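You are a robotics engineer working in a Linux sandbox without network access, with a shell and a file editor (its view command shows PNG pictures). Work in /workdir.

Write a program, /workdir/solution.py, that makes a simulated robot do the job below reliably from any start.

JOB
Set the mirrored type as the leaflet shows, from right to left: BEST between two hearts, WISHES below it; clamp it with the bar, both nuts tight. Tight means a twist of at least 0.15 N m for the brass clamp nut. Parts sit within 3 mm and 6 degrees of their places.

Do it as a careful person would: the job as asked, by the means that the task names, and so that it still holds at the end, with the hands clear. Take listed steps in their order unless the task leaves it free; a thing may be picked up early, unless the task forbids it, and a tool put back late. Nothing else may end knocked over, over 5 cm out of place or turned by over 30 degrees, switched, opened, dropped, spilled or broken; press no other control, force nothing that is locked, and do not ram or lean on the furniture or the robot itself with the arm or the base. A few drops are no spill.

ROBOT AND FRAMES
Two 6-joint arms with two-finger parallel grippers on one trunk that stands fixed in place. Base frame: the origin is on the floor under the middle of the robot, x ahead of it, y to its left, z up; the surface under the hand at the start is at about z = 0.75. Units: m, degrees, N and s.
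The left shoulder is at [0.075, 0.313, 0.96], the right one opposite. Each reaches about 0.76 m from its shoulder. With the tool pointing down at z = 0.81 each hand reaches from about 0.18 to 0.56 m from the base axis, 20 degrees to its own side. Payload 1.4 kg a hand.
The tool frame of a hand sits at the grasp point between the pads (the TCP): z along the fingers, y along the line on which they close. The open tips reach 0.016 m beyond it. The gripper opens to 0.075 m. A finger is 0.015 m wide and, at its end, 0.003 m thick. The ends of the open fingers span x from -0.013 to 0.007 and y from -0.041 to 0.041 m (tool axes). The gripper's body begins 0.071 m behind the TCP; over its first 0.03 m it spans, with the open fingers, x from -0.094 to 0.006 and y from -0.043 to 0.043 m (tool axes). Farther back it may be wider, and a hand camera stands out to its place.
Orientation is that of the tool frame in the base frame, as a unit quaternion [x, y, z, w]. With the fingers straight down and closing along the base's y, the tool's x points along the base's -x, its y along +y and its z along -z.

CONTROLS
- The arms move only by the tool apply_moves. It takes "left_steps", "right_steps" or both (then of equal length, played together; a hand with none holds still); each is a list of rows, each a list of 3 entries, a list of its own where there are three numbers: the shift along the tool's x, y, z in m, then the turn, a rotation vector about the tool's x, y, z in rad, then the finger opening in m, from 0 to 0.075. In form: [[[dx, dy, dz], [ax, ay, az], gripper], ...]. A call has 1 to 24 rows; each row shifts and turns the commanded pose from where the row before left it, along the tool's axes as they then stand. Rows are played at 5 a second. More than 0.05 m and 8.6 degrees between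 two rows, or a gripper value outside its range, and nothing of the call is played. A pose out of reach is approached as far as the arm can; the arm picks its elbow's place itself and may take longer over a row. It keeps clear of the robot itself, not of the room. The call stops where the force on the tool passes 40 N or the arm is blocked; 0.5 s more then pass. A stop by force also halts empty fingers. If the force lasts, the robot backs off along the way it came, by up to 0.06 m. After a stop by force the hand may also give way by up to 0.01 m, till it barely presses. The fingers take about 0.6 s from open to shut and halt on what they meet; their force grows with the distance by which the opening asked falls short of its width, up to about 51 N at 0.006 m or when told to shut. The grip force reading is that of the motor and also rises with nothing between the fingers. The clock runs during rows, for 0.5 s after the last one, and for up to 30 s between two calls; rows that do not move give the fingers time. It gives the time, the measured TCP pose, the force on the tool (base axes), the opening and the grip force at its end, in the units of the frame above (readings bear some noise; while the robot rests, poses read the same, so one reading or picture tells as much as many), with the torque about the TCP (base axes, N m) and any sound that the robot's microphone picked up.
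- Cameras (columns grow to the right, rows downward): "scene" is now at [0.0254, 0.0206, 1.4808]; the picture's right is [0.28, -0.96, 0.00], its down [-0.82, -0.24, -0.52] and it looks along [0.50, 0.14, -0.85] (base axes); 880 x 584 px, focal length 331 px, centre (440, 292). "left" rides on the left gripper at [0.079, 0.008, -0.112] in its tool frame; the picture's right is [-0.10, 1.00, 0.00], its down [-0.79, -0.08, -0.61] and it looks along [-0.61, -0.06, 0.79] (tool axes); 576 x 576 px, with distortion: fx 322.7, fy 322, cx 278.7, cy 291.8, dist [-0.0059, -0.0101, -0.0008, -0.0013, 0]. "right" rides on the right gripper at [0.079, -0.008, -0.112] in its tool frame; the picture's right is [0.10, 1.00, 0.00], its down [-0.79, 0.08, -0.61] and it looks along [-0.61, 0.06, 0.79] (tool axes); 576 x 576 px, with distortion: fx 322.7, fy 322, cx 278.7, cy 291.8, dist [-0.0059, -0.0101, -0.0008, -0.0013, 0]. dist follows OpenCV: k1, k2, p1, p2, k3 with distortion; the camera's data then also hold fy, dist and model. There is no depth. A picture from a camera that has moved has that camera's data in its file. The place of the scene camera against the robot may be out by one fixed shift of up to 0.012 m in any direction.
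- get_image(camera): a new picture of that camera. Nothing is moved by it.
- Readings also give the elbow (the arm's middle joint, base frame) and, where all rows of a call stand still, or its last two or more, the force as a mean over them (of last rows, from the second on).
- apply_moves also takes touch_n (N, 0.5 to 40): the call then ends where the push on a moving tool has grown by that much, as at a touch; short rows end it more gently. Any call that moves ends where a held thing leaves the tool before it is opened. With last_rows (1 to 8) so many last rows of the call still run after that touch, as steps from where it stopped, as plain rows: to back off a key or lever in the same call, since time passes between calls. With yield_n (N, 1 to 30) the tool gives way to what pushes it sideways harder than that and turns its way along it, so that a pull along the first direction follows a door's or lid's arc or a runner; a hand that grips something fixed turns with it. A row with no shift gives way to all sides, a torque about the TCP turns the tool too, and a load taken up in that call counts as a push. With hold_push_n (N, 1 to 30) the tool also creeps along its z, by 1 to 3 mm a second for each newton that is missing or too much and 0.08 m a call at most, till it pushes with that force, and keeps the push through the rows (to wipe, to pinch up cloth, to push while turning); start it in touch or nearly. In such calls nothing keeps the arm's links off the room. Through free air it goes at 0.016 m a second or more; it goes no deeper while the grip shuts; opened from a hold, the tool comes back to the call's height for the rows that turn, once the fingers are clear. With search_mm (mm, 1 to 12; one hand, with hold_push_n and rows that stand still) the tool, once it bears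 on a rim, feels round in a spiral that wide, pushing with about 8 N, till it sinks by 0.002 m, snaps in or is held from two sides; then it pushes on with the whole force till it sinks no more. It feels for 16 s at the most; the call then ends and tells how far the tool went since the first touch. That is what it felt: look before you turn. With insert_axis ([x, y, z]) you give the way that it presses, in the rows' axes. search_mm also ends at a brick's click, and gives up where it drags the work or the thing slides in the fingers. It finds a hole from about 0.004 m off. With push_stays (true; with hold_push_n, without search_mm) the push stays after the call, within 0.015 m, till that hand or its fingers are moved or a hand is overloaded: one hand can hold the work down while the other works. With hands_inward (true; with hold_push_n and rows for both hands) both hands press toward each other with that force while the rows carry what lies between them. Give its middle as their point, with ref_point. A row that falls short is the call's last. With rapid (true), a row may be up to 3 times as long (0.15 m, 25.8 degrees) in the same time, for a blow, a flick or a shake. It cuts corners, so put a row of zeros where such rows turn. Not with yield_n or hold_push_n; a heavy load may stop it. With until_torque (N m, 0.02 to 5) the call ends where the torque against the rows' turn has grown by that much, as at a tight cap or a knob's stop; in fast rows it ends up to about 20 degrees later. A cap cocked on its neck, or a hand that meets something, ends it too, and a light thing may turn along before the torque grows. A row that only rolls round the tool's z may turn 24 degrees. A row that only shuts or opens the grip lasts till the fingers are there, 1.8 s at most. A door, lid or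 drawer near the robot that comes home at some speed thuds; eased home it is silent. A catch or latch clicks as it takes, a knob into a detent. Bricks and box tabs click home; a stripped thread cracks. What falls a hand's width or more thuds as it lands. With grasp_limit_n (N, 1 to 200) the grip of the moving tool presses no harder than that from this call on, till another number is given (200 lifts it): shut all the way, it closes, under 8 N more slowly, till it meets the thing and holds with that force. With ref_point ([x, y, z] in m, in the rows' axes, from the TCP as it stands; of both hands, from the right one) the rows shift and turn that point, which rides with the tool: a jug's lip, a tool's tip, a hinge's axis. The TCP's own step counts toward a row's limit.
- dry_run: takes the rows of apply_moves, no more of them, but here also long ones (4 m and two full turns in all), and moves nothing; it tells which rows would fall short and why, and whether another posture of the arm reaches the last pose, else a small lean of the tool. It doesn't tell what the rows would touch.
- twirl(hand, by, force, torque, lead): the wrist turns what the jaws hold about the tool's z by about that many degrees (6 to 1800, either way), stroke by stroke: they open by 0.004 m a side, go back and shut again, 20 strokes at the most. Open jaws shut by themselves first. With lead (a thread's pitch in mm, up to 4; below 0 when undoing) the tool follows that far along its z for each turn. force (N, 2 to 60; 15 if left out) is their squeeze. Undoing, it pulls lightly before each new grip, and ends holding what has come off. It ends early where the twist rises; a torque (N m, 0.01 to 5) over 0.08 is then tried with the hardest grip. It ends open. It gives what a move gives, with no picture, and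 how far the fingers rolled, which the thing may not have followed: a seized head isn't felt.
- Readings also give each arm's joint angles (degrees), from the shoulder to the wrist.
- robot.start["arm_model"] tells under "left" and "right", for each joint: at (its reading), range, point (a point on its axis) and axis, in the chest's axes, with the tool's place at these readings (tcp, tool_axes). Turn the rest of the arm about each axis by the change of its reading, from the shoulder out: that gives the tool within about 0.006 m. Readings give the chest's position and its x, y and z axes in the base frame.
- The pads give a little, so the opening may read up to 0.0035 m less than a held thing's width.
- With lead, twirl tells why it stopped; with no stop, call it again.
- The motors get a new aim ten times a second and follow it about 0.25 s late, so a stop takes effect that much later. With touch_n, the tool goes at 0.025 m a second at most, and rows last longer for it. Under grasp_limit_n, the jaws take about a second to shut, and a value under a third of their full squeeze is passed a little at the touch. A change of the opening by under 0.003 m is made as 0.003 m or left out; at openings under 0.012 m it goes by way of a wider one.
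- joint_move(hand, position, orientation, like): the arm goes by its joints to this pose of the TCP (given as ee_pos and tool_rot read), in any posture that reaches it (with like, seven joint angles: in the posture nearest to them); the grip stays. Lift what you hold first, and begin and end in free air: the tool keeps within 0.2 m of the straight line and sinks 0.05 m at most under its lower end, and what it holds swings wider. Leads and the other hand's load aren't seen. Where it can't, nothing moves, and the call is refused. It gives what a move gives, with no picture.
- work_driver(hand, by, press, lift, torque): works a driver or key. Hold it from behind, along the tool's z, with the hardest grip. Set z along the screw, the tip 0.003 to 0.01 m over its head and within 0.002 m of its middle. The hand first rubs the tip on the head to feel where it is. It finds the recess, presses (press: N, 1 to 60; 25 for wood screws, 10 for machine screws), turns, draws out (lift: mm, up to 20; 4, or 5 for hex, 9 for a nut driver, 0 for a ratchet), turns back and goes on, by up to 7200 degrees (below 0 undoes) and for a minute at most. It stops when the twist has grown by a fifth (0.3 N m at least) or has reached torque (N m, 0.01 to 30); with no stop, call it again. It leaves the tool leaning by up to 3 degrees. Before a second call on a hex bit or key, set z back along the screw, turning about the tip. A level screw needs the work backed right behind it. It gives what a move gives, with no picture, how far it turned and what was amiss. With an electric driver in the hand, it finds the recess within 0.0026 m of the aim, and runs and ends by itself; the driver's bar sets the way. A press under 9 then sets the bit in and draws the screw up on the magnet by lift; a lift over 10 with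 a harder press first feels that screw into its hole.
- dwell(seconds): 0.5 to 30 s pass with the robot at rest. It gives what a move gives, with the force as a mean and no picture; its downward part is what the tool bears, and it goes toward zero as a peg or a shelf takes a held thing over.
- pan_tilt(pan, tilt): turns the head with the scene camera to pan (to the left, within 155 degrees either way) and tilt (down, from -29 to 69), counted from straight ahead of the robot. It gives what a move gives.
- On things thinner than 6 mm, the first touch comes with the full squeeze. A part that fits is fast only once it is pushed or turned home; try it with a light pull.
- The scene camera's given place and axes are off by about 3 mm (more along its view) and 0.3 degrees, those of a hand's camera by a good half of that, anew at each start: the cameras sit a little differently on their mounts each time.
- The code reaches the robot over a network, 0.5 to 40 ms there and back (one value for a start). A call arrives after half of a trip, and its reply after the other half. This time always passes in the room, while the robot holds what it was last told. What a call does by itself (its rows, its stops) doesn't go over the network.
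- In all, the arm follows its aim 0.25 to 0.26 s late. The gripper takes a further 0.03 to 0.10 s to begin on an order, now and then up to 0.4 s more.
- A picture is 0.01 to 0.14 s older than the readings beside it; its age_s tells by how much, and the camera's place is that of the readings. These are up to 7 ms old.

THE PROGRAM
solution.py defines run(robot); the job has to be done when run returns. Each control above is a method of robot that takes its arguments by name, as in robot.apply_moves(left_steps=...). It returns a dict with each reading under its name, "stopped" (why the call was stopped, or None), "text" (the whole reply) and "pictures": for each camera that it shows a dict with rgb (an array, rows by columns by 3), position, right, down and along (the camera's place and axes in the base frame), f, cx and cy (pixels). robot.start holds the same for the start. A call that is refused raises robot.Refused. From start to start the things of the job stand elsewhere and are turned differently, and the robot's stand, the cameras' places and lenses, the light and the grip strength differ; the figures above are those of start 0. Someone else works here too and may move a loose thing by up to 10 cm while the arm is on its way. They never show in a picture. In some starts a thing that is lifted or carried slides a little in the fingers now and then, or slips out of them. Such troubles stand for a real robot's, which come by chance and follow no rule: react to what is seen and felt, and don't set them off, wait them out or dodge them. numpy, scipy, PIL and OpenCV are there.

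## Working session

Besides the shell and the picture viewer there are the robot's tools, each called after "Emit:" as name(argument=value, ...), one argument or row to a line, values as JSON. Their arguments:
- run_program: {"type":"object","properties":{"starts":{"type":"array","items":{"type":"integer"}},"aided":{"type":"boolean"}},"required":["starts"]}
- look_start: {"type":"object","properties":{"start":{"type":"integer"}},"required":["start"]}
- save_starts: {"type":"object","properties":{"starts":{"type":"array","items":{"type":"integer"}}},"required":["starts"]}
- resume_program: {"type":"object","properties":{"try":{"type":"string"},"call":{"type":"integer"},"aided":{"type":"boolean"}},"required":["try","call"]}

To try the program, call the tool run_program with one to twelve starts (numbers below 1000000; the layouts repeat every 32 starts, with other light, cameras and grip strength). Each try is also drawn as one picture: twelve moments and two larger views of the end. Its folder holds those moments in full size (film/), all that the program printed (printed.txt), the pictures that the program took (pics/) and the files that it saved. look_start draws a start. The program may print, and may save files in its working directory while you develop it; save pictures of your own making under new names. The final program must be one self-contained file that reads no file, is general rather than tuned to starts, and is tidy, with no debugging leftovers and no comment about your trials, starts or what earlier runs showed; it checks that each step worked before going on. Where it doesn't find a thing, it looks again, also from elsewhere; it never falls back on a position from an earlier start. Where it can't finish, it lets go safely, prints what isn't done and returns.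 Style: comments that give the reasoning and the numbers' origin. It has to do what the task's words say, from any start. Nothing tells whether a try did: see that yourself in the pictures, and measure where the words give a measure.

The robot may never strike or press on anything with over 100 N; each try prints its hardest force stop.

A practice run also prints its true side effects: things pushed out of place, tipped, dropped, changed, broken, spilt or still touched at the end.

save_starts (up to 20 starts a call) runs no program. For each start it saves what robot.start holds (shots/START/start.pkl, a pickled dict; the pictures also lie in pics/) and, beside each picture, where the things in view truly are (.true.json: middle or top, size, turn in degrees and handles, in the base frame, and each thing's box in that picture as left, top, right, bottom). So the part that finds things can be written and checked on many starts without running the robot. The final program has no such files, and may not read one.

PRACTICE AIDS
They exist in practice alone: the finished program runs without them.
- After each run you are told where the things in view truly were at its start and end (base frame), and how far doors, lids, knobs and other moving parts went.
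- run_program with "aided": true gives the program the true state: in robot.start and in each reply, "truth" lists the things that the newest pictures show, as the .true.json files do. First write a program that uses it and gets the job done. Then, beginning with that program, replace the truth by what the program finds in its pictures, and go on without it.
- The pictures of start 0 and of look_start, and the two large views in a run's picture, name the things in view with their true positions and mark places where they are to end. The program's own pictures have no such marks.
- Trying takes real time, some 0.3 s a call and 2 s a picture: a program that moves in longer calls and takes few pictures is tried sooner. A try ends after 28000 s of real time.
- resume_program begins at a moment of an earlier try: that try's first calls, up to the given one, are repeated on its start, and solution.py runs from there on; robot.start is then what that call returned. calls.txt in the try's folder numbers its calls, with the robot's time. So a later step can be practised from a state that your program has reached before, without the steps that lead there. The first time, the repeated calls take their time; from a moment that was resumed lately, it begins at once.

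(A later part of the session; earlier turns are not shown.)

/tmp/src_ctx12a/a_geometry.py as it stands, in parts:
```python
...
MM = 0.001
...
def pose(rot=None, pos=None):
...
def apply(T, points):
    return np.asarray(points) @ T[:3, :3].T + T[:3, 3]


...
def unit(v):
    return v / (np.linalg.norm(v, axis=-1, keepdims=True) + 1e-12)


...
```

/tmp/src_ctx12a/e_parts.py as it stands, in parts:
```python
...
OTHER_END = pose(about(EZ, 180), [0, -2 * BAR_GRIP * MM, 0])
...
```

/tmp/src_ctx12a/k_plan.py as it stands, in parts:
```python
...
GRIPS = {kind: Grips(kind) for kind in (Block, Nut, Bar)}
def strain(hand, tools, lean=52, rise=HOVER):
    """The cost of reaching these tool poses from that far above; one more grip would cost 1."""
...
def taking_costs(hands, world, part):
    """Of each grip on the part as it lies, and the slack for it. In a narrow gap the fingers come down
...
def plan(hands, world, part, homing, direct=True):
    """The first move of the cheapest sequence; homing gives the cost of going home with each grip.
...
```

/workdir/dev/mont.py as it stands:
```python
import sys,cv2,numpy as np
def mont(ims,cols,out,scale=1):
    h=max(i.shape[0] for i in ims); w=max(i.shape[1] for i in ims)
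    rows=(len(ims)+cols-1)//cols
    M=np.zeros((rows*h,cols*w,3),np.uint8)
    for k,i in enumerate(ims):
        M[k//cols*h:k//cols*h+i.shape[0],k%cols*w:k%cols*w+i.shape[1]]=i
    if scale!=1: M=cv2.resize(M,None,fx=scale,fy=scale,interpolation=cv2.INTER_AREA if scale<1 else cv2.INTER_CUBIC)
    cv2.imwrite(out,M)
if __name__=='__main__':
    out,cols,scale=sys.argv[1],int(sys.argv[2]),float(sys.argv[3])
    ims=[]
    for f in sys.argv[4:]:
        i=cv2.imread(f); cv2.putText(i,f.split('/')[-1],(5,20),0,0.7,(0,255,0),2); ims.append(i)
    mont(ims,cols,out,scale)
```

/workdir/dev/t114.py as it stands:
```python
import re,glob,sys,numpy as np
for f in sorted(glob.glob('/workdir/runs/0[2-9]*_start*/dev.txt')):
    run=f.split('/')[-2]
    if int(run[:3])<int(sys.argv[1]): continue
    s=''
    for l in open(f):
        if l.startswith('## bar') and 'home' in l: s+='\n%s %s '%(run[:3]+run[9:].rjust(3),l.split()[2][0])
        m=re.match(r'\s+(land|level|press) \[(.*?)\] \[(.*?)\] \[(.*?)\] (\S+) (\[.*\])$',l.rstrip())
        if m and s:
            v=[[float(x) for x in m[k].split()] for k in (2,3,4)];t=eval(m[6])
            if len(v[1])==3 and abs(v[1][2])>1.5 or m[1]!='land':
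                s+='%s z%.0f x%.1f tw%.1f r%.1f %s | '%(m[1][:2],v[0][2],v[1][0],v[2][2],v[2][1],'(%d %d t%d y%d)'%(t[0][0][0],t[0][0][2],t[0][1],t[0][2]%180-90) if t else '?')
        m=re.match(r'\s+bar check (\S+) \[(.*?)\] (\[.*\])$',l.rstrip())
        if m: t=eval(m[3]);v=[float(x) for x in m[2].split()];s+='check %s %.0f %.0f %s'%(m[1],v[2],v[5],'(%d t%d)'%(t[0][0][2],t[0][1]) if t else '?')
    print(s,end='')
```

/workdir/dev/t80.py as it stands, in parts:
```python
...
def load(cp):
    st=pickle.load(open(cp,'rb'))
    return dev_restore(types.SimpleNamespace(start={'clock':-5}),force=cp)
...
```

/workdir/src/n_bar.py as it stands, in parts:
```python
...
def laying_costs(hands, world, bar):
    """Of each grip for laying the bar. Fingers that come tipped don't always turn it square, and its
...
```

```bash
cd /workdir; cat src/l_handle.py; python3 dev/t114.py 29
```

```text
# ---------------------------------------------------------------- taking and putting down

HELD_MERIT = 0.5      # the support from which a held part counts as seen; most have 0.6 to 0.8


class Changed(Failure):
    """A part isn't where or what it was thought to be, so the plan is made anew."""


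class Lost(Failure):
    """A part has to be looked for anew."""

    def __init__(self, part, why="isn't where it should be"):
        super().__init__(f"the {part.name} {why}")
        self.part = part


def check_place(view, world, part, reach=0.014):
    """Finds the part anew in a close view. Returns the support."""
    trace(view)
    moves = np.column_stack([square(reach, 1 * MM), np.zeros(len(square(reach, 1 * MM)))])
    poses = np.array([pose(about(EZ, turn) @ part.pose[:3, :3], part.pose[:3, 3]) for turn in range(-15, 16, 5)])
    scores = sweep([view], type(part), poses, moves) - 0.04 * np.linalg.norm(moves, axis=1) / reach
    starts = [part.pose] + [shifted(poses[k], moves[scores[k].argmax()]) for k in np.argsort(-scores.max(1))[:3]]
    if isinstance(part, Bar):      # its long edges fit as well after it has been moved lengthwise
        starts.append(slid([view], part.pose, 110))
    trials = []
    for start in starts:
        trial = copy.copy(part)
        trial.pose = start
        # One view tells little about the range; the height is known better from what the part lies on.
        trials.append((refine(trial, [view], loose(3 - 2.2 * np.abs(start[2, :3]), 2 + 4 * np.abs(start[2, :3]))), trial))
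    merit, trial = max(trials, key=lambda t: t[0])
    if merit > 0.5:
        part.pose, part.glyph, part.evidence, part.merit = settled(trial, world), trial.glyph, trial.evidence, merit
        if isinstance(part, Nut):
            read_face(part, view)
    return merit


def descend(hand, T, gap=None, heights=(0.025, 0.012, 0.0)):
    for height in heights:
        hand.steer(lifted(T, height), gap)


def take(move, world, part):
    hand, before, glyph = move.hand, part.pose, part.glyph
    hand.failures.append(before @ move.approach)      # till it has worked
    hand.travel(lifted(before @ move.approach, HOVER), world, min(OPEN, move.width + 0.035))
    part.screens = world.type_boxes
    if check_place(hand.look(), world, part) < 0.5:
        raise Lost(part)
    if isinstance(part, Nut):      # keep the grip's heading, whatever the turn of the fitted frame
        spins = np.array([part.pose @ pose(about(EZ, turn)) for turn in range(0, 360, 3)])
        part.pose = spins[np.argmin([angle(spin, before) for spin in spins])]
    T = part.pose @ move.approach
    spare = world.clearance(np.array([T, lifted(T, 0.015)]), move.width + move.slack, [part]).min()
    if (part.glyph != glyph or angle(before, part.pose) > 12 or distance(before, part.pose) > 0.02
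            or hand.room(T) < 4 or spare < -1.5 * MM):
        if part.glyph != glyph or angle(before, part.pose) > 12:      # the grip wasn't at fault
            hand.failures.pop()
        raise Changed(f"the {part.name} lies otherwise than it seemed")
    descend(hand, T, move.width + move.slack)
    if distance(hand.pose, T) > 3 * MM:
        hand.steer(T)
    off = inv(T) @ hand.pose
    dbg('   reached', off[:3, 3] * 1000)
    if distance(hand.pose, T) > 4 * MM:      # the fingers have come down on something
        raise Lost(part)
    hand.play([0.0] * 3)
    if isinstance(part, Block) and move.width + 2.5 * MM < hand.opening < 2 * FOOT_HALF * MM:
        # They have caught its foot. The joints' friction eats about half of this rise.
        hand.play([move.width + SLACK] * 2 + hand.line(hand.aim, lifted(hand.aim, 7 * MM), 0.003))
        off = inv(T) @ hand.pose
        dbg('   foot; again', off[:3, 3] * 1000)
        hand.play([0.0] * 3)
    if not -4 * MM < hand.opening - move.width < 2.5 * MM:
        dbg('   opening', hand.opening)
        let_go(hand, max(move.width, hand.opening))
        raise Lost(part)
    # The fingers centre the part and turn it square to them; the rest stays as it was reached.
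    hand.grip = move.grip @ pose(rotation(rotvec(off[:3, :3]) * EY), off[:3, 3] * [1, 0, 1])
    hand.part, hand.width, hand.felt, part.screens = part, move.width, False, ()
    world.parts.remove(part)
    hand.failures.pop()
    hand.go(lifted(hand.aim, HOVER), shift=0.02)
    check_held(hand, hand.look(), world)


def check_held(hand, view, world):
    """Fits the grip to the view, and returns the support. Between the flat pads a part may slide by
    some millimetres, but it keeps its turn, which one picture tells far worse than the taking did."""
    part, grip = copy.copy(hand.part), hand.grip
    if not hand.holding:
        raise Failure(f"the {part.name} has slipped out of the {hand.name} hand")
    view = copy.copy(view)
    view.free, view.nearness = np.ones_like(view.free), None
    trace(view)
    half = hand.width / MM / 2
    fingers = placed(view.tool, [box((-60, side * (half + 0.3), -60), (6.5, side * (half + 9), 16)) for side in (-1, 1)])
    part.pose, part.screens = view.tool @ inv(grip), fingers + world.type_boxes
    eye = apply(inv(part.pose), view.camera[:3, 3])
    across = unit(np.cross(grip[:3, 1], eye - apply(grip, 0.01 * EZ)))
    axes = np.stack([across, grip[:3, 1], np.cross(across, grip[:3, 1])], 1)      # the last one toward the camera
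    edges = part.edges(eye)
    if len(edges) < 25:
        return 0.0
    moves = square(9, 0.4)
    moves = moves[np.abs(moves[:, 1]) < 3]
    places = apply(part.pose, moves @ axes[:, :2].T * MM)
    shifts = np.rint(view.project(places) - view.project(part.pose[:3, 3])).astype(int)
    scores = nearness(view, apply(part.pose, edges[:, :3]), edges[:, 3:6] @ part.pose[:3, :3].T, shifts).mean(0) / 255
    part.pose = pose(part.pose[:3, :3], places[np.argmax(scores - np.abs(moves) @ [0.004, 0.01])])
    part.pose = fit_pose([view], part.edges, part.pose, loose((1, 1, 0.01 if hand.felt else 2), 0.01), (3, 2, 2), axes=axes)[0]
    merit = support(part, [view])
    if merit > HELD_MERIT:
        hand.grip = inv(part.pose) @ view.tool
    return merit


def feel_range(hand, over):
    """A part that lands so many mm too high has slid in the fingers along the camera's sight, which
    a picture hardly shows. Landings scatter by 0.7 mm."""
    if abs(over) > 1.5:
        sight = unit(TIP * EZ - hand.mount[:3, 3])
        hand.grip, hand.felt = hand.grip @ pose(pos=-sight * np.clip(over / max(-hand.pose[2, :3] @ sight, 0.4), -5, 8) * MM), True
        dbg('   felt', over)


def let_go(hand, width, slack=SLACK):
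    """Takes the load off the arm, opens and rises."""
    hand.go(hand.biased(hand.pose))
    hand.play([], width + slack)
    if hand.opening > hand.gap + 0.8 * MM:      # they overshoot as they open, and have come back onto a block's foot
        hand.play([], hand.opening + 4 * MM)
    hand.part = None
    hand.go(lifted(hand.aim, HOVER), shift=0.015)


def set_aside(hand, world):
    """A move that puts what the hand holds down on the desk in any stance."""
    places, costs = stopovers(world, hand.part)
    if isinstance(hand.part, Nut):      # in any turn about its axis
        places = (places[:, None] @ [pose(about(EZ, turn)) for turn in range(0, 360, 15)]).reshape(-1, 4, 4)
        costs = np.repeat(costs, 24)
    tools = places @ hand.grip
    costs = costs + strain(hand, tools)
    near = np.flatnonzero(np.isfinite(costs))
    # Where the fingers stick out under the part, they come down on the desk before it does.
    for height in (3 * MM, 8 * MM) if len(near) else ():
        total = costs[near] + crowding(world, lifted(tools[near], height), hand.width + SLACK, hand.part)
        if np.isfinite(total.min()):
            return Move(total.min(), hand, hand.grip, hand.grip, hand.width, SLACK, *places[[near[total.argmin()]] * 2])
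    raise Failure(f"there is no place to put the {hand.part.name} down")


def put_down(move, world):
    hand, part = move.hand, move.hand.part
    hand.travel(lifted(move.release @ hand.grip, HOVER), world)
    check_held(hand, hand.look(), world)
    T = move.release @ hand.grip
    descend(hand, T, heights=(0.025, 0.012, 0.003))
    hand.play([hand.bearing(T, T[:3, 3], -push * EZ) for push in (0, 1.5, 2.5)])
    part.pose = move.stopover
    world.parts.append(part)
    let_go(hand, move.width)
    hand.play([], min(OPEN, move.width + 0.035))
    if check_place(hand.look(), world, part) < 0.5:
        raise Lost(part)

029 15 r 
029 15 r la z13 x1.3 tw-0.3 r-0.2 (-1 30 t7 y0) | le z4 x-0.8 tw0.1 r-0.3 (-1 10 t3 y0) | pr z4 x-0.4 tw0.0 r-0.1 (-1 8 t2 y0) | check 0.78 1 1 (6 t0)
029 16 l la z15 x-1.8 tw-0.1 r-0.2 (-2 33 t9 y0) | le z3 x-2.7 tw-0.1 r-0.2 (-2 15 t5 y0) | pr z2 x-0.9 tw0.0 r0.0 (-1 11 t4 y0) | check 0.70 4 3 (6 t0)
029 17 l la z14 x2.4 tw0.5 r-0.2 (-1 30 t8 y0) | le z3 x0.9 tw0.3 r-0.3 (-1 8 t2 y0) | pr z3 x1.1 tw0.3 r0.5 (-1 7 t1 y0) | check 0.79 1 1 (6 t0)
029 19 l la z13 x-1.7 tw-0.0 r0.2 (-1 32 t9 y0) | le z6 x-2.7 tw-0.2 r0.4 (-1 16 t5 y0) | pr z6 x-2.5 tw-0.2 r0.6 (-1 15 t4 y0) | check 0.61 2 4 (6 t0)
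029 22 r la z21 x-0.3 tw0.0 r0.0 (0 43 t10 y0) | la z21 x0.5 tw-0.2 r-0.1 (1 42 t10 y0) | la z21 x2.1 tw-0.3 r0.1 (2 43 t10 y0) | la z23 x0.7 tw-0.1 r0.5 (1 44 t10 y0) | la z15 x-2.3 tw-0.0 r-0.0 (-2 34 t10 y0) | le z4 x-2.5 tw0.1 r-0.6 (-2 23 t9 y0) | pr z4 x-0.5 tw-0.4 r-0.5 (-1 23 t9 y0) | check 0.82 2 5 (6 t0)
029  4 l la z15 x-1.3 tw-0.1 r0.6 (-1 33 t9 y0) | le z3 x-3.0 tw-0.3 r0.3 (-1 9 t4 y0) | pr z3 x-2.0 tw-0.1 r0.6 (-1 7 t4 y0) | check 0.77 2 3 (6 t0)
029  5 l la z25 x-0.9 tw-0.1 r0.2 (1 42 t9 y0) | la z26 x-0.6 tw-0.2 r0.2 (0 42 t9 y0) | la z26 x1.4 tw0.1 r0.5 (2 42 t9 y0) | la z26 x-0.3 tw-0.1 r0.3 (1 43 t10 y0) | la z25 x-3.0 tw-0.3 r0.3 (-1 42 t9 y0) | la z26 x3.1 tw0.1 r-0.2 (4 41 t9 y0) | la z25 x-2.6 tw-0.2 r0.2 (-1 42 t10 y0) | la z26 x2.5 tw0.1 r-0.1 (4 42 t9 y0) | la z26 x-1.4 tw-0.1 r-0.2 (1 42 t10 y0) | la z25 x0.6 tw-0.2 r0.1 (2 41 t9 y0) | la z25 x3.1 tw0.1 r-0.3 (4 42 t9 y0) | la z25 x-3.6 tw-0.6 r-0.2 (0 42 t9 y-1) | 
029  5 l la z22 x-0.0 tw-0.1 r-0.1 (2 31 t3 y0) | la z22 x-0.9 tw-0.2 r0.0 (1 31 t3 y-1) | la z22 x-1.0 tw-0.0 r0.2 (0 31 t3 y0) | la z22 x1.0 tw-0.1 r-0.1 (2 31 t3 y0) | la z22 x-2.1 tw-0.2 r-0.1 (1 31 t3 y0) | la z22 x0.4 tw-0.2 r-0.2 (3 31 t3 y-1) | la z21 x-0.6 tw0.1 r-0.3 (1 29 t3 y0) | la z22 x-2.0 tw-0.1 r-0.1 (0 30 t3 y0) | la z22 x2.0 tw-0.3 r-0.3 (4 31 t3 y-1) | la z21 x1.8 tw0.3 r0.0 (2 31 t3 y0) | la z23 x-0.9 tw-0.5 r-0.2 (2 31 t3 y-1) | la z14 x-1.9 tw0.2 r-0.3 (-1 22 t2 y0) | le z3 x-2.0 tw0.1 r0.3 (-1 6 t0 y0) | pr z3 x-2.0 tw0.2 r0.5 (-1 6 t0 y0) | check 0.80 0 2 (6 t0)
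029  6 l la z14 x-1.8 tw-0.2 r-0.1 (-2 32 t8 y0) | le z3 x-2.4 tw-0.1 r0.3 (-1 8 t2 y0) | pr z2 x-2.0 tw-0.1 r0.4 (-1 7 t1 y0) | check 0.72 3 4 (6 t0)
029  8 r la z15 x-1.2 tw-0.1 r0.0 (-1 36 t9 y0) | le z1 x-2.5 tw-0.0 r0.0 (-1 10 t3 y0) | pr z0 x-1.6 tw-0.2 r-0.2 (-1 7 t1 y0) | check 0.72 6 4 (6 t0)
031 16 l la z22 x0.5 tw0.0 r-0.5 (1 41 t9 y0) | la z22 x1.0 tw-0.1 r-0.4 (2 40 t8 y0) | la z22 x0.5 tw-0.1 r-0.2 (0 40 t9 y0) | la z22 x-0.5 tw-0.2 r-0.3 (0 40 t8 y0) | la z22 x-1.4 tw-0.0 r-0.1 (-1 40 t9 y0) | la z22 x-1.2 tw-0.1 r-0.2 (-1 41 t9 y0) | la z24 x-1.0 tw0.0 r-0.2 (-2 40 t8 y0) | la z22 x-1.7 tw-0.5 r-0.1 (0 39 t8 y0) | la z22 x-1.3 tw0.0 r-0.3 (-1 40 t8 y0) | la z22 x3.4 tw-0.2 r-0.2 (4 40 t8 y0) | la z22 x-1.6 tw-0.0 r-0.1 (-1 40 t9 y0) | la z12 x1.5 tw0.4 r0.1 (0 27 t8 y0) | le z5 x-0.7 tw-0.1 r0.1 (0 13 t3 y0) | pr z5 x0.1 tw0.2 r0.4 (0 11 t2 y0) | 
031  4 l la z14 x-2.9 tw-0.4 r0.5 (-1 34 t10 y0) | le z5 x-4.7 tw-0.6 r0.6 (-1 17 t5 y0) | pr z5 x-3.6 tw-0.3 r0.8 (0 15 t4 y0) | 
032 20 l la z14 x-2.8 tw-0.4 r-0.1 (-1 33 t9 y0) | le z2 x-3.6 tw-0.5 r0.3 (-1 11 t3 y0) | pr z2 x-3.3 tw-0.5 r0.3 (-1 10 t2 y0) | check 0.75 3 3 (6 t0)
032 21 r la z20 x-0.8 tw0.0 r-0.2 (1 40 t9 y0) | la z10 x-0.8 tw-0.1 r-0.5 (-2 28 t8 y0) | le z2 x-2.4 tw0.1 r-0.7 (-1 11 t3 y0) | pr z2 x-1.6 tw-0.0 r-0.4 (-1 8 t3 y0) | check 0.80 3 2 (6 t0)
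032 23 l la z15 x-0.7 tw-0.2 r-0.5 (0 32 t9 y1) | le z6 x0.9 tw0.2 r0.2 (0 21 t8 y0) | pr z5 x1.2 tw0.2 r0.3 (0 21 t8 y0) | check 0.71 1 5 (6 t0)
032 25 l la z13 x-1.1 tw-0.2 r-0.6 (-1 30 t8 y0) | le z3 x-1.3 tw-0.2 r-0.3 (-1 8 t2 y0) | pr z3 x-1.1 tw-0.2 r-0.1 (-1 8 t1 y0) | check 0.77 2 2 (6 t0)
032 26 l la z24 x1.1 tw0.1 r-0.2 (2 42 t9 y0) | la z13 x-0.8 tw0.1 r0.5 (-2 31 t8 y0) | le z2 x-0.9 tw0.2 r0.8 (-1 7 t1 y0) | pr z1 x-1.0 tw0.1 r0.8 (-1 7 t1 y0) | check 0.75 0 3 (6 t0)
032 27 l la z14 x-2.5 tw-0.2 r0.2 (-1 32 t9 y0) | le z3 x-3.5 tw-0.3 r0.3 (-1 9 t2 y0) | pr z2 x-2.8 tw-0.1 r0.4 (-1 8 t2 y0) | check 0.76 1 3 (6 t0)
032 28 l la z14 x-1.1 tw-0.2 r-0.2 (-1 31 t8 y0) | le z2 x-1.9 tw-0.3 r0.1 (-1 8 t1 y0) | pr z2 x-1.9 tw-0.3 r0.0 (-1 7 t1 y0) | check 0.79 1 3 (6 t0)
032 29 l la z16 x-0.8 tw-0.0 r-0.6 (-2 33 t8 y-1) | le z9 x0.7 tw0.4 r-0.3 (-1 32 t11 y0) | pr z9 x-0.3 tw0.1 r0.1 (-1 32 t11 y0) | check 0.51 6 22 (30 t12)
032 29 l la z11 x1.1 tw0.2 r0.2 (0 28 t7 y0) | le z3 x0.7 tw0.1 r0.1 (-1 9 t2 y0) | pr z3 x-0.1 tw-0.1 r0.1 (-1 7 t1 y0) | check 0.75 5 6 (6 t0)
032 31 l la z13 x1.4 tw0.3 r0.1 (-1 33 t9 y0) | le z4 x0.2 tw0.2 r0.4 (0 22 t7 y0) | pr z1 x0.6 tw0.3 r0.5 (0 21 t8 y1) | check 0.68 1 3 (6 t0)
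033 18 r la z18 x0.3 tw0.0 r0.3 (0 38 t17 y0) | le z12 x-2.1 tw0.3 r0.1 (-1 22 t15 y0) | pr z11 x-0.7 tw-0.1 r0.2 (0 19 t14 y0) | check 0.72 3 2 (6 t0)
033 30 l la z21 x-0.2 tw-0.0 r-0.2 (0 40 t8 y0) | la z12 x0.4 tw0.1 r-0.3 (-1 26 t8 y0) | le z7 x-0.0 tw0.0 r0.2 (-1 12 t2 y0) | pr z7 x-1.0 tw-0.3 r0.1 (-1 11 t1 y0) | check 0.78 7 4 (6 t0)
033 35 l la z21 x0.7 tw-0.2 r-0.3 (2 42 t10 y0) | la z21 x0.2 tw0.1 r-0.2 (1 41 t10 y0) | la z20 x1.0 tw0.1 r-0.2 (1 42 t10 y0) | la z12 x-2.2 tw0.0 r0.1 (-1 32 t10 y0) | le z2 x-2.2 tw-0.1 r0.3 (-1 8 t5 y0) | pr z1 x-1.4 tw-0.0 r0.1 (0 8 t4 y0) | check 0.77 2 3 (6 t0)
033 36 l la z21 x0.5 tw-0.1 r-0.1 (-1 40 t9 y0) | la z21 x1.0 tw0.1 r-0.3 (0 41 t9 y1) | la z21 x-1.0 tw-0.2 r-0.5 (-2 35 t6 y0) | la z20 x0.5 tw0.1 r-0.0 (-1 36 t6 y0) | la z13 x0.2 tw0.1 r-0.3 (-2 27 t5 y0) | le z2 x0.8 tw0.3 r0.2 (-2 7 t1 y0) | pr z1 x0.8 tw0.1 r0.3 (-1 6 t1 y0) | check 0.72 2 3 (6 t0)
033 41 r la z12 x-1.2 tw-0.1 r-0.4 (-1 31 t8 y0) | le z0 x-1.2 tw-0.1 r-0.5 (-1 7 t3 y0) | pr z0 x-1.6 tw-0.0 r-0.1 (-1 7 t2 y0) | check 0.73 2 2 (6 t0)
033 42 l la z13 x-2.4 tw-0.3 r-0.0 (-2 33 t10 y0) | le z3 x-1.2 tw0.1 r0.3 (-1 23 t9 y0) | pr z3 x-1.1 tw-0.0 r0.1 (-1 23 t9 y0) | check 0.71 3 5 (6 t0)
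033 48 l 
033 48 l la z21 x0.3 tw-0.1 r-0.2 (-1 41 t9 y0) | la z13 x-0.5 tw-0.0 r-0.3 (-2 30 t8 y0) | le z2 x-1.2 tw-0.2 r0.1 (-1 7 t3 y0) | pr z2 x-0.4 tw-0.2 r-0.1 (-1 7 t2 y0) | check 0.77 2 3 (6 t0)
033 50 r la z18 x-1.4 tw0.3 r0.5 (-1 34 t17 y0) | le z16 x-0.1 tw0.3 r0.9 (-1 21 t14 y0) | pr z14 x0.5 tw0.1 r0.8 (-1 20 t13 y0) | la z25 x3.6 tw0.0 r0.9 (2 40 t15 y0) | la z22 x3.5 tw-0.1 r0.9 (2 38 t14 y0) | la z15 x1.7 tw-0.0 r0.3 (-1 30 t14 y0) | le z13 x0.4 tw0.3 r0.2 (-1 17 t12 y0) | pr z3 x1.0 tw-0.1 r-0.1 (-1 8 t3 y0) | check 0.73 6 4 (6 t0)
033 54 r 
033 54 r 
033 54 r 
033 54 r 
033 54 r 
033 54 r 
033 54 r 
033 54 r 
033 54 r 
033 56 l 
036 65 l la z21 x1.5 tw0.3 r-0.3 (1 41 t9 y1) | la z22 x0.2 tw-0.2 r-0.2 (-1 40 t8 y0) | la z23 x-2.1 tw-0.0 r-0.1 (-4 40 t8 y0) | la z22 x-2.4 tw-0.1 r0.2 (-4 41 t8 y0) | la z21 x-0.3 tw-0.3 r-0.2 (-1 40 t8 y0) | la z12 x3.1 tw0.5 r0.1 (0 28 t7 y1) | le z2 x1.2 tw0.1 r0.1 (-1 8 t2 y0) | pr z2 x1.7 tw0.3 r0.3 (-1 7 t1 y0) | check 0.81 4 1 (6 t0)
036 66 l la z13 x-1.0 tw0.0 r0.3 (-2 29 t8 y0) | le z3 x-1.4 tw0.0 r0.4 (-1 8 t2 y0) | pr z3 x-0.5 tw0.2 r0.3 (0 7 t1 y0) | check 0.73 2 2 (6 t0)
036 67 l la z14 x0.4 tw-0.1 r-0.5 (-3 40 t12 y-1) | le z8 x0.7 tw0.2 r0.4 (-1 31 t10 y0) | pr z7 x0.3 tw0.1 r0.2 (-2 32 t11 y0) | check 0.80 1 3 (6 t0)
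036 68 l la z14 x0.2 tw0.0 r-0.6 (-1 33 t8 y0) | le z1 x-0.7 tw0.0 r-0.6 (-1 9 t2 y0) | pr z1 x0.8 tw0.1 r-0.4 (-1 8 t2 y0) | check 0.71 4 -1 (6 t0)
036 73 r la z22 x-0.2 tw0.0 r0.2 (-1 42 t9 y0) | la z13 x-1.8 tw0.2 r0.2 (-2 31 t8 y0) | le z2 x-1.1 tw-0.0 r-0.1 (-1 8 t3 y0) | pr z1 x-1.4 tw-0.1 r-0.1 (-1 7 t2 y0) | check 0.79 0 4 (6 t0)
036 74 l la z13 x-1.3 tw-0.0 r0.2 (-3 32 t8 y-1) | le z8 x-0.6 tw0.3 r0.4 (-1 32 t11 y0) | pr z8 x-1.9 tw-0.0 r0.4 (-2 32 t11 y0) | check 0.76 2 2 (6 t0)
036 82 r la z17 x-0.5 tw0.0 r-0.0 (0 34 t22 y0) | le z16 x-1.6 tw0.4 r-0.1 (0 19 t20 y0) | pr z15 x-1.4 tw0.2 r-0.3 (0 19 t20 y0) | la z18 x-2.0 tw0.1 r-0.4 (-1 28 t20 y0) | le z17 x-2.2 tw0.2 r-0.5 (0 19 t19 y0) | pr z17 x-1.1 tw-0.1 r-0.4 (0 19 t19 y0) | la z19 x-2.0 tw0.3 r-0.6 (-1 24 t18 y0) | le z8 x-2.8 tw0.1 r-0.3 (-1 9 t10 y0) | pr z8 x-1.4 tw-0.2 r-0.4 (-1 9 t9 y0) | check 0.77 4 3 (6 t0)
036 83 r la z15 x0.1 tw0.2 r0.0 (-2 32 t9 y0) | le z13 x0.8 tw0.1 r-0.4 (0 31 t9 y0) | pr z10 x1.0 tw-0.2 r-0.5 (0 31 t11 y0) | check 0.45 -2 12 (23 t22)
036 86 r 
036 86 r 
036 86 r la z22 x-0.0 tw-0.1 r-0.1 (-1 40 t9 y-1) | la z13 x-0.6 tw0.1 r-0.1 (-1 31 t8 y0) | le z2 x-1.1 tw0.1 r-0.3 (-1 7 t4 y0) | pr z1 x-0.4 tw0.0 r-0.2 (-1 7 t4 y0) | check 0.74 4 2 (6 t0)
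036 88 l la z22 x0.6 tw0.1 r-0.1 (-1 42 t9 y0) | la z14 x-0.4 tw0.0 r-0.1 (-2 31 t8 y0) | le z2 x0.5 tw0.3 r0.5 (-1 7 t2 y0) | pr z1 x0.5 tw0.4 r0.3 (-1 7 t1 y0) | check 0.76 2 2 (6 t0)
```

```bash
cd /workdir; grep -n -A40 "CHECKPOINT type" runs/036_start83/dev.txt | cut -c1-260; ls runs/036_start83 runs/036_start83/film; ls runs/036_start83/pics | tail -50 | tr '\n' ' '; cat dev/t114.py; cat dev/devlog.py dev/x_main.py
```

```text
253:CHECKPOINT type t=944.2
254-## bar right cost 4.51 at [ 97. -91.   1.] up [-0.  0.  1.] z [ 0.49  0.14 -0.86] w 19.2 home t=944
255-   reached [-0.55 -0.47  2.19]
256-   took 0.84 [ 1.57  0.67 -3.39] 0.0 0.019
257-   held 0.8190606475148199
258-   chase [ 0.11 -2.19 -0.4 ] 0.86 602 2
259-   hover [ 0.54 -0.4  24.34] [ 1.37 -2.53 54.57] [-8.04 -0.08 -0.22] 0.019 [([-2, -2, 42], 9, -90.0)]
260-   land [ 0.74  0.93 14.51] [ 0.1  -1.1  44.07] [-7.87  0.03  0.17] 0.019 [([-2, 0, 32], 9, -90.0)]
261-   level [ 1.09  2.82 13.31] [ 0.76  2.36 27.47] [-3.76 -0.4   0.1 ] 0.0186 [([0, 0, 31], 9, -90.0)]
262-   press [0.33 2.27 9.86] [ 0.99  2.11 18.39] [-2.26 -0.47 -0.17] 0.0186 [([0, -1, 31], 11, -90.0)]
263-   bar check 0.45 [   5.35  106.65   -1.58    8.92 -108.87   12.37] [([-1, 1, 23], 22, -89.0)]
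264-   bar 0.83 [-1.03 93.23 25.77] [-0.    1.    0.03] [ 0.36 -0.02  0.93]
265-   FAIL: the bar is out of reach
266-   chase [-0.02 -0.06  0.33] 0.84 859 1
267-   chase [ 0.33 -0.25  0.38] 0.82 867 1
268-   chase [-1.3   2.04 -0.16] 0.80 508 1
269-   chase [-1.16 -1.83 -1.05] 0.80 809 1
270-   chase [-0.9   0.1  -1.11] 0.86 949 1
271-   chase [ 0.44  1.66 -0.58] 0.88 856 1
272-   misses 0:0.2 1:0.2 2:0.2 3:0.3 4:0.4 5:0.8 6:0.3 7:0.8 8:0.4 9:0.5 10:0.4 11:0.2
273-   found []
274-   bar 0.80 [-0.86 91.87 27.52] [-0.01  1.    0.03] [ 0.38 -0.03  0.92]
275-   FAIL: the bar is out of reach
276-   chase [-0.77  0.39 -0.07] 0.83 862 1
277-   chase [-0.08  0.52  0.26] 0.81 870 1
278-   chase [-0.22  0.71 -0.88] 0.79 493 1
279-   chase [-0.75 -0.25 -1.52] 0.78 812 1
280-   chase [-0.85  0.06 -1.13] 0.84 951 1
281-   chase [ 0.38  1.47 -0.63] 0.88 853 1
282-   misses 0:0.3 1:0.3 2:0.2 3:0.3 4:0.3 5:0.8 6:0.4 7:0.8 8:0.4 9:0.4 10:0.4 11:0.2
283-   found []
284-   bar 0.83 [-1.33 93.85 27.1 ] [-0.01  1.    0.03] [ 0.38 -0.03  0.92]
285-   FAIL: the bar is out of reach
286-   chase [-0.92  0.86 -0.44] 0.84 858 1
287-   chase [-0.3   0.59  0.33] 0.82 868 1
288-   chase [-1.26  1.91  0.03] 0.84 513 1
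289-   chase [-0.94 -0.39 -1.52] 0.80 796 1
290-   chase [ 0.44  1.47 -1.3 ] 0.85 950 1
291-   chase [ 0.56  1.47 -0.35] 0.88 851 1
292-   misses 0:0.3 1:0.3 2:0.2 3:0.2 4:0.3 5:0.9 6:0.3 7:0.8 8:0.4 9:0.4 10:0.4 11:0.2
293-   found []
runs/036_start83:
C.pkl
cache_0.2182_0.1595_1.0864_0.0347_-0.0024_1.4878.pkl
calls.txt
cp_fill0.pkl
cp_fill1.pkl
cp_fill10.pkl
cp_fill11.pkl
cp_fill2.pkl
cp_fill3.pkl
cp_fill4.pkl
cp_fill5.pkl
cp_fill6.pkl
cp_fill7.pkl
cp_fill8.pkl
cp_fill9.pkl
cp_survey.pkl
cp_type.pkl
dev.txt
film
film.png
moves.pkl
pics
printed.txt
solution.py
views.pkl

runs/036_start83/film:
00_0s.png
01_52s.png
02_138s.png
03_230s.png
04_356s.png
05_551s.png
06_846s.png
07_990s.png
08_1151s.png
09_1308s.png
10_1547s.png
11_1659s.png
940_right.json 940_right.png 942_right.json 942_right.png 944_right.json 944_right.png 947_scene.json 947_scene.png 950_left.json 950_left.png 952_left.json 952_left.png 954_left.json 954_left.png 958_right.json 958_right.png 960_right.json 960_right.png 962_right.json 962_right.png 964_right.json 964_right.png 966_right.json 966_right.png 968_right.json 968_right.png 972_left.json 972_left.png 974_left.json 974_left.png 976_left.json 976_left.png 978_left.json 978_left.png 980_left.json 980_left.png 982_left.json 982_left.png 986_right.json 986_right.png 989_right.json 989_right.png 991_right.json 991_right.png 994_scene.json 994_scene.png 997_left.json 997_left.png 999_left.json 999_left.png import re,glob,sys,numpy as np
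for f in sorted(glob.glob('/workdir/runs/0[2-9]*_start*/dev.txt')):
    run=f.split('/')[-2]
    if int(run[:3])<int(sys.argv[1]): continue
    s=''
    for l in open(f):
        if l.startswith('## bar') and 'home' in l: s+='\n%s %s '%(run[:3]+run[9:].rjust(3),l.split()[2][0])
        m=re.match(r'\s+(land|level|press) \[(.*?)\] \[(.*?)\] \[(.*?)\] (\S+) (\[.*\])$',l.rstrip())
        if m and s:
            v=[[float(x) for x in m[k].split()] for k in (2,3,4)];t=eval(m[6])
            if len(v[1])==3 and abs(v[1][2])>1.5 or m[1]!='land':
                s+='%s z%.0f x%.1f tw%.1f r%.1f %s | '%(m[1][:2],v[0][2],v[1][0],v[2][2],v[2][1],'(%d %d t%d y%d)'%(t[0][0][0],t[0][0][2],t[0][1],t[0][2]%180-90) if t else '?')
        m=re.match(r'\s+bar check (\S+) \[(.*?)\] (\[.*\])$',l.rstrip())
        if m: t=eval(m[3]);v=[float(x) for x in m[2].split()];s+='check %s %.0f %.0f %s'%(m[1],v[2],v[5],'(%d t%d)'%(t[0][0][2],t[0][1]) if t else '?')
    print(s,end='')
import pickle, builtins
_LOG=[];_JOB=[]
_TXT=open('dev.txt','w',buffering=1)
def dbg(*a):
    with np.printoptions(precision=2,suppress=True,linewidth=200): print(*a,file=_TXT)
_look=Hand.look
_vinit=View.__init__;_RGB=[None]
def _vi(self,p,*a): _vinit(self,p,*a);_RGB[0]=np.asarray(p['rgb'])
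View.__init__=_vi
def _logged_look(self,*a,**k):
    v=_look(self,*a,**k)
    v.index=len(_LOG)
    rec=dict(hand=self.name,camera=v.camera.copy(),tool=v.tool.copy(),given=v.given,q=v.q,gap=self.opening,errors=self.errors.copy(),mount=self.mount,focal=v.focal,centre=v.centre,dist=v.dist,tag=getattr(self,'tag',''),clock=self.reply['clock'],truth=self.reply.get('truth'))
    if _JOB: rec['parts']=[(type(p).__name__,p.pose.copy(),p.glyph) for p in _JOB[0].world.parts]+([(type(self.part).__name__,v.tool@inv(self.grip),self.part.glyph)] if self.part is not None else [])
    if _JOB: rec['seen']=_JOB[0].world.seen
    rec['grip']=self.grip if self.part is not None else None;rec['width']=self.width
    _LOG.append(None)
    rec['png']=cv2.imencode('.png',_RGB[0][:400,:,::-1],[cv2.IMWRITE_PNG_COMPRESSION,1])[1]
    with open('views.pkl','ab') as f: pickle.dump(rec,f)
    rec.pop('png')
    return v
Hand.look=_logged_look
import os
def dev_job(robot):
    job=Job(robot);H,C=dev_setup(robot,{h.name:h for h in job.hands});job.world=World(C);_JOB.append(job)
    return job
def dev_setup(robot,H=None):
    """calibration cached per start"""
    key='/workdir/dev/cache/%s.pkl'%'_'.join('%.4f'%x for x in list(robot.start['pictures']['left']['position'])+list(robot.start['pictures']['scene']['position']))
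    H=H or {n:Hand(robot,n) for n in HANDS}
    for h in H.values(): h.play(h.swing(h.q,h.joints(h.parking)[0]));h.parked=True
    if os.path.exists(key):
        C,st=pickle.load(open(key,'rb'))
        for n in HANDS: H[n].errors,H[n].samples=st[n];H[n].margin=TRAVEL_MARGIN
    else:
        C=find_chase(robot)
        for h in H.values(): h.tag='calib'; calibrate(h,World(C)); h.park(World(C)); h.tag=''; dbg(h.name,len(h.samples),np.degrees(h.errors[:6]),h.errors[6:9]*1000,np.degrees(h.errors[9:12]),h.errors[12:15]*1000)
        pickle.dump((C,{n:(H[n].errors,H[n].samples) for n in HANDS}),open('cache_'+os.path.basename(key),'wb'))
    pickle.dump(dict(C=C),open('C.pkl','wb'))
    return H,C
_play=Hand.play
def _logged_play(self,*a,**k):
    r=_play(self,*a,**k)
    with open('moves.pkl','ab') as f: pickle.dump(dict(hand=self.name,q=self.q,cmd=inverse(self.name,self.command)[0],F=self.reply[self.name+'_ft_force'],M=self.reply[self.name+'_ft_torque'],stopped=self.reply["stopped"],tag=getattr(self,'tag',''),clock=self.reply['clock'],gap=self.opening),f)
    return r
Hand.play=_logged_play

CH=np.array([(.455,.04),(.505,.04),(.505,-.01),(.505,-.11),(.505,.09),(.455,.09),(.555,-.06)])
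def true_chase(C): return np.append(CH[np.argmin(np.linalg.norm(CH-C[:2,3],axis=1))],CHASE_Z)
def truth_of(hand,C,k,reach=.015):
    P=true_chase(C)+POCKETS[k]+[0,0,.009]
    tr=[t for t in hand.reply.get('truth') or [] if 'block' in t['name'] and 'centre' in t and np.linalg.norm(np.array(t['centre'])-P)<reach]
    return [(t['name'].split()[-3],((np.array(t['centre'])-P)*1000).round().astype(int).tolist(),t['tilt'],t['yaw']) for t in tr]
def note(hand,tag,chase,k):
    rel=inv(chase)@hand.pose@inv(hand.grip)
    tr=[t for t in truth_of(hand,chase,k,.04) if np.linalg.norm(np.array(t[1])-(rel[:3,3]-seat(k)[:3,3])*1000)<9]
    dbg('   '+tag.ljust(6),((apply(rel,CORNER)-POCKETS[k]-CORNER*[1,1,0])*1000).round(1),'rot',np.degrees(rotvec(rel[:3,:3])).round(1),*[('err',(np.array(t[1])-(rel[:3,3]-seat(k)[:3,3])*1000).round(1).tolist(),t[1:]) for t in tr])

import types
def truth(hand,word):
    c=true_chase(_JOB[0].world.chase)
    return [(((np.array(t['centre'])-c)*1000).round().astype(int).tolist(),t['tilt'],t['yaw']) for t in hand.reply.get('truth') or [] if word in t['name'] and 'centre' in t]

def checkpoint(job,name):
    st=dict(hands=[{k:v for k,v in h.__dict__.items() if k not in('robot','blank','part','reply')}|dict(part=None if h.part is None else (type(h.part).__name__,h.part.__dict__)) for h in job.hands],
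            parts=[(type(p).__name__,p.__dict__) for p in job.world.parts],searches=job.searches,name=name,C=job.world.chase,seen=job.world.seen,clock=max(h.reply['clock'] for h in job.hands),
            start={'pictures':{h.name:dict(f=h.blank.focal[0],fy=h.blank.focal[1],cx=h.blank.centre[0]+.5,cy=h.blank.centre[1]+.5,dist=h.blank.dist,right=h.blank.given[:3,0],down=h.blank.given[:3,1],along=h.blank.given[:3,2],position=h.blank.given[:3,3]) for h in job.hands},
                   **{h.name+'_ee_pos':h.blank.tool[:3,3] for h in job.hands},**{h.name+'_tool_rot':Rotation.from_matrix(h.blank.tool[:3,:3]).as_quat() for h in job.hands}})
    pickle.dump(st,open('cp_%s.pkl'%name,'wb'));dbg('CHECKPOINT',name,'t=%.1f'%st['clock'])
def dev_restore(robot,force=None):
    import glob
    best=None
    for f in sorted(glob.glob('/workdir/runs/*/cp_*.pkl')):
        st=pickle.load(open(f,'rb'))
        if abs(st['clock']-robot.start['clock'])<.3 and all(np.linalg.norm(h['command'][:3,3]-robot.start[h['name']+'_ee_pos'])<.02 for h in st['hands']): best=st;dbg('restored',f)
    st=pickle.load(open(force,'rb')) if force else best
    for p in st['start']['pictures'].values(): p.setdefault('rgb',np.zeros((576,576,3),np.uint8))
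    job=Job(types.SimpleNamespace(start=st['start']));job.robot=robot
    def mk(kind,d):
        p=globals()[kind](None);p.__dict__.update(d);return p
    W=job.world=World(st['C']);W.seen=st['seen'];W.parts=[mk(*p) for p in st['parts']]
    pickle.dump(dict(C=st['C']),open('C.pkl','wb'))
    for h,d in zip(job.hands,st['hands']):
        h.__dict__.update(d);h.robot=robot;h.reply=robot.start;h.part=None if d['part'] is None else mk(*d['part'])
        if not h.parked: job.busy=h
    job.searches=st.get('searches',1);job.stage=st.get('name')
    _JOB.append(job);return job
import traceback
def _prepare(self):
    H,C=dev_setup(self.robot,{h.name:h for h in self.hands});self.world=World(C);_JOB.append(self)
Job.prepare=_prepare
def _with_cp(name,label):
    f=getattr(Job,name)
    def g(self,*a):
        r=f(self,*a)
        if r is not False: checkpoint(self,label+''.join(str(x) for x in a))
        return r
    setattr(Job,name,g)
for _n,_l in (('survey','survey'),('set_type','type'),('lay_bar','bar'),('screw','screw')): _with_cp(_n,_l)
_run=run
_print=print
def run(robot):
    global print
    print=lambda *a,**k: _print(*a,**k) if k else (_print(*a),_print('>>',*a,file=_TXT))
    try:
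        if robot.start['clock']>1:
            job=dev_restore(robot);st=job.stage
            try:
                if st.startswith(('survey','fill')): job.set_type()
                if st.startswith(('survey','fill','type')): job.lay_bar()
                job.tighten();print('DONE')
            except Failure as e: print('GAVE UP',e)
            job.finish()
        else: _run(robot)
    except Exception: dbg(traceback.format_exc());raise
```

```bash
cd /workdir; cat dev/show.py | head -50; ls -la runs/036_start83/views.pkl; python3 - <<'E'
import pickle
f=open('/workdir/runs/036_start83/views.pkl','rb');i=0
while True:
    try:r=pickle.load(f)
    except EOFError:break
    if 935<r['clock']<1030: print(i,r['hand'],r['tag'],r['clock'])
    i+=1
E
```

```text
from lib import *
# show.py run i,j,k [crop]  -> /tmp/a.png ; without indices lists tags
R=load_views(sys.argv[1])
if len(sys.argv)<3:
    last=None
    for i,r in enumerate(R):
        if (r['tag'],r['hand'])!=last: print(i,r['tag'],r['hand'][0],end=' | ');last=(r['tag'],r['hand'])
    print(len(R));sys.exit()
idx=[]
for a in sys.argv[2].split(','):
    idx+=list(range(int(a.split(':')[0]),int(a.split(':')[1]))) if ':' in a else [int(a)]
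mode=sys.argv[3] if len(sys.argv)>3 else 'top'
ims=[]
for i in idx:
    r=R[i];v=mkview(r);s=2 if mode=='zoom' else 1;im=canvas(v,s)
    for kind,T,glyph in r.get('parts',[]) if mode!='raw' else []:
        p=globals()[kind](T);p.glyph=glyph;E=p.edges(apply(inv(T),v.camera[:3,3]));P=apply(T,E[:,:3])
        if (apply(inv(v.camera),P)[:,2]>.03).all(): dots(im,v,P[v.sees(v.project(P),1)|(s==2)],(0,255,0),s,0)
    im=im[130*2:330*2,180*2:380*2] if mode=='zoom' else cv2.resize(im[:390],None,fx=.7,fy=.7,interpolation=cv2.INTER_AREA)
    cv2.putText(im,'%d %s'%(i,r['tag']),(3,14),0,.5,(0,255,255),1);ims.append(im)
while len(ims)%4 and len(ims)>4: ims.append(0*ims[0])
cv2.imwrite('/tmp/a.png',np.vstack([np.hstack(ims[k:k+4]) for k in range(0,len(ims),4)]))
-rw-r--r-- 1 agent agent 120805834 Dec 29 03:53 runs/036_start83/views.pkl
194 left survey 936.8
195 left survey 939.4
196 left survey 944.2
197 right take 952.9
198 right take 958.5
199 right bar 961.7
200 right survey 974.8
201 right survey 976.6
202 left survey 982.8
203 left survey 985.8
204 left survey 996.0
205 left survey 999.0
206 left survey 1002.5
207 right survey 1010.0
208 right survey 1012.8
209 right survey 1016.9
210 right survey 1021.8
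211 right survey 1023.2
212 right survey 1027.0
```

```bash
cd /workdir/dev; python3 show.py 036_start83 197,198,199,200,201,202,203,207 raw
```

```text
(no output)
```

View /tmp/a.png

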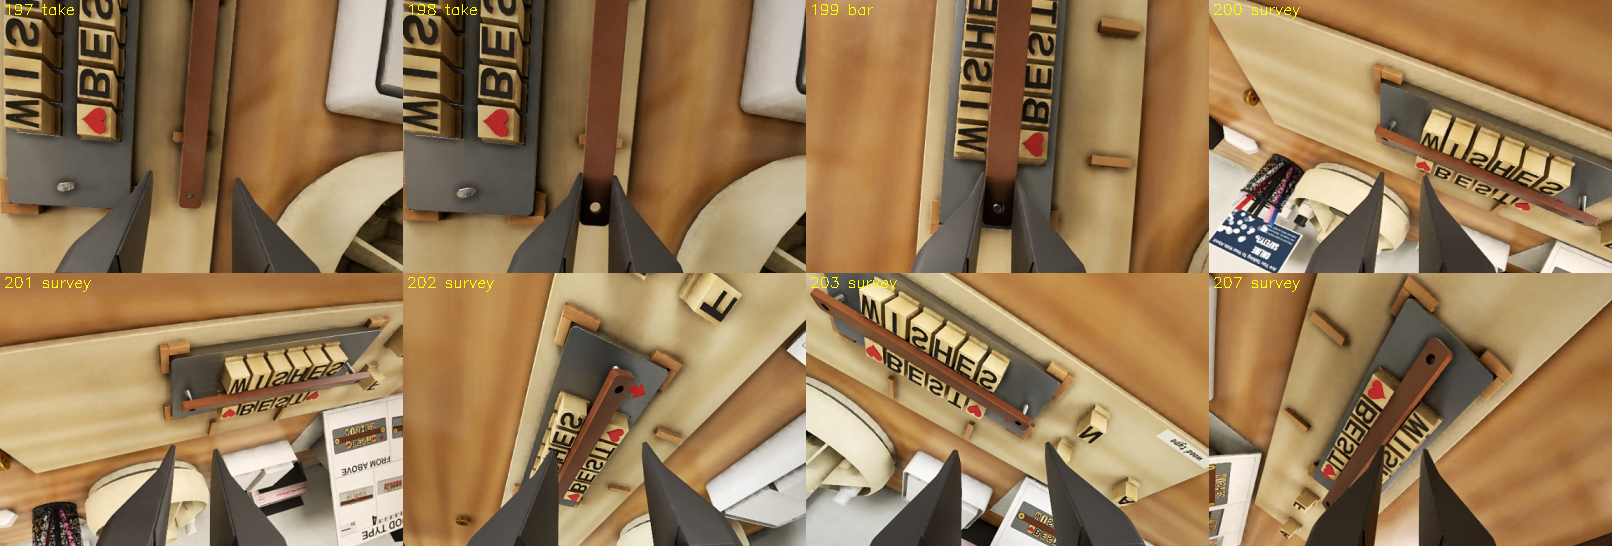

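```bash
cd /workdir/dev; cat t80.py; cat lib.py | head -40; cat > t115.py <<'E'
from t80 import *
job=load('/workdir/runs/036_start83/cp_type.pkl')
W=job.world
bar=[p for p in W.parts if isinstance(p,Bar)][0]
y=unit(np.array([0,1,.03]));z=unit(np.array([.38,-.03,.92]));x=unit(np.cross(y,z));z=np.cross(x,y)
bar.pose=pose(np.stack([x,y,z],1),apply(W.chase,np.array([-1,93,26])*MM))
for e in range(2):
    bar.pose=bar.pose@OTHER_END
    c,_=taking_costs(job.hands,W,bar)
    print('taking',c.min((1,2,3)))
    tools=bar.pose@GRIPS[Bar].tools
    print(' strain',[ (strain(h,tools)+GRIPS[Bar].costs).min() for h in job.hands])
    m=plan(job.hands,W,bar,laying_costs(job.hands,W,bar));print(m.cost,m.stopover)
    i=np.unravel_index(c.argmin(),c.shape);print(i,tools[i[1:]].round(2))
E
python3 t115.py
```

```text
from lib import *
import lib,types
lib.dbg=print
exec(open('devlog.py').read().split('def dev_restore')[1].join(['def dev_restore','']).replace("pickle.dump(dict(C=st['C']),open('C.pkl','wb'))","pass"))
_JOB=[]
def load(cp):
    st=pickle.load(open(cp,'rb'))
    return dev_restore(types.SimpleNamespace(start={'clock':-5}),force=cp)
if __name__=='__main__':
    job=load('/workdir/runs/029_start18/cp_fill1.pkl');W=job.world;H=job.hands
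    print(W.chase[:3,3],[np.degrees(h.errors[:6]).round(1) for h in H])
    for k in range(2,12):
        p=Block(np.eye(4));p.glyph=TEXT[k]
        c=setting_costs(H,W,p,k)
        print(k,TEXT[k],[ (np.isfinite(c[h]).sum(), round(c[h].min(),2)) for h in range(2)])
        p.pose=W.chase@seat(k);p.home=True;p.pocket=k;W.parts.append(p)
import glob as _g
for _f in sorted(_g.glob('/workdir/src/*.py')): exec(compile(open(_f).read(),_f,'exec'))
import pickle,json,sys,time,glob,os
from mont import mont
np.set_printoptions(precision=2,suppress=True,linewidth=170)
def load_views(run):
    out=[]
    with open(glob.glob(f'/workdir/runs/{run}/views.pkl')[0],'rb') as f:
        while True:
            try: out.append(pickle.load(f))
            except EOFError: return out
def mkview(r):
    g=r['given']
    rgb=cv2.imdecode(r['png'],1)[...,::-1].copy()
    v=View(dict(rgb=rgb,f=r['focal'][0],fy=r['focal'][1],cx=r['centre'][0]+.5,cy=r['centre'][1]+.5,dist=r['dist'],right=g[:3,0],down=g[:3,1],along=g[:3,2],position=g[:3,3]),BODY_ROW);v.camera=r['camera'];v.rgb=rgb[:400]
    v.tool=r['tool'];v.q=r['q'];v.rec=r
    hide_hand(v,r['gap'])
    return v
def canvas(v,s=2): return cv2.resize(v.rgb[...,::-1],None,fx=s,fy=s,interpolation=cv2.INTER_CUBIC)
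def dots(im,v,P,col=(0,255,0),s=2,r=1):
    for p in v.project(P).reshape(-1,2): cv2.circle(im,tuple(np.rint((p+.5)*s-.5).astype(int).tolist()),r,col,-1) if r else im.__setitem__(tuple(np.clip(np.rint((p[::-1]+.5)*s-.5).astype(int),0,np.array(im.shape[:2])-1)),col)
    return im
def load_all(path):
    out=[]
    with open(path,'rb') as f:
        while True:
            try: out.append(pickle.load(f))
            except EOFError: return out
CH=np.array([(.455,.04),(.505,.04),(.505,-.01),(.505,-.11),(.505,.09),(.455,.09),(.555,-.06)])
def dataset(run):
    R=load_views(run);C=pickle.load(open(f'/workdir/runs/{run}/C.pkl','rb'))['C']
    off=np.append(C[:2,3]-CH[np.argmin(np.linalg.norm(CH-C[:2,3],axis=1))],0)
    T={}
    s=int(run.split('start')[1])%32
    ts=[t for c in ('scene','left','right') for t in json.load(open(f'/workdir/shots/{s}/pics/000_{c}.true.json'))['things']]+[t for r in R for t in r['truth'] or []]
    for t in ts:
        if 'size' in t and ('block' in t['name'] or 'nut' in t['name']):
            t=dict(t);t['p']=np.array(t['centre'])+off;t['short']=t['name'].replace(' type block','').replace('letter ','').replace('brass clamp ','')
            if not any(u['name']==t['name'] and np.linalg.norm(u['p']-t['p'])<.004 for u in T.values()): T[len(T)]=t
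    return [r for r in R if r['tag']=='survey'],C,list(T.values())
taking [2.15 1.45]
 strain [np.float64(0.7340436787108335), np.float64(0.4484133475929434)]
inf None
(np.int64(1), np.int64(1), np.int64(4), np.int64(3)) [[ 0.16  0.97 -0.19  0.5 ]
 [ 0.75  0.01  0.66 -0.11]
 [ 0.65 -0.25 -0.72  0.8 ]
 [ 0.    0.    0.    1.  ]]
taking [1.38 2.62]
 strain [np.float64(0.36042254463421647), np.float64(0.7524204776459638)]
inf None
(np.int64(0), np.int64(0), np.int64(31), np.int64(4)) [[-0.19  0.97 -0.16  0.5 ]
 [ 0.66  0.01 -0.75  0.09]
 [-0.72 -0.25 -0.65  0.81]
 [ 0.    0.    0.    1.  ]]
```

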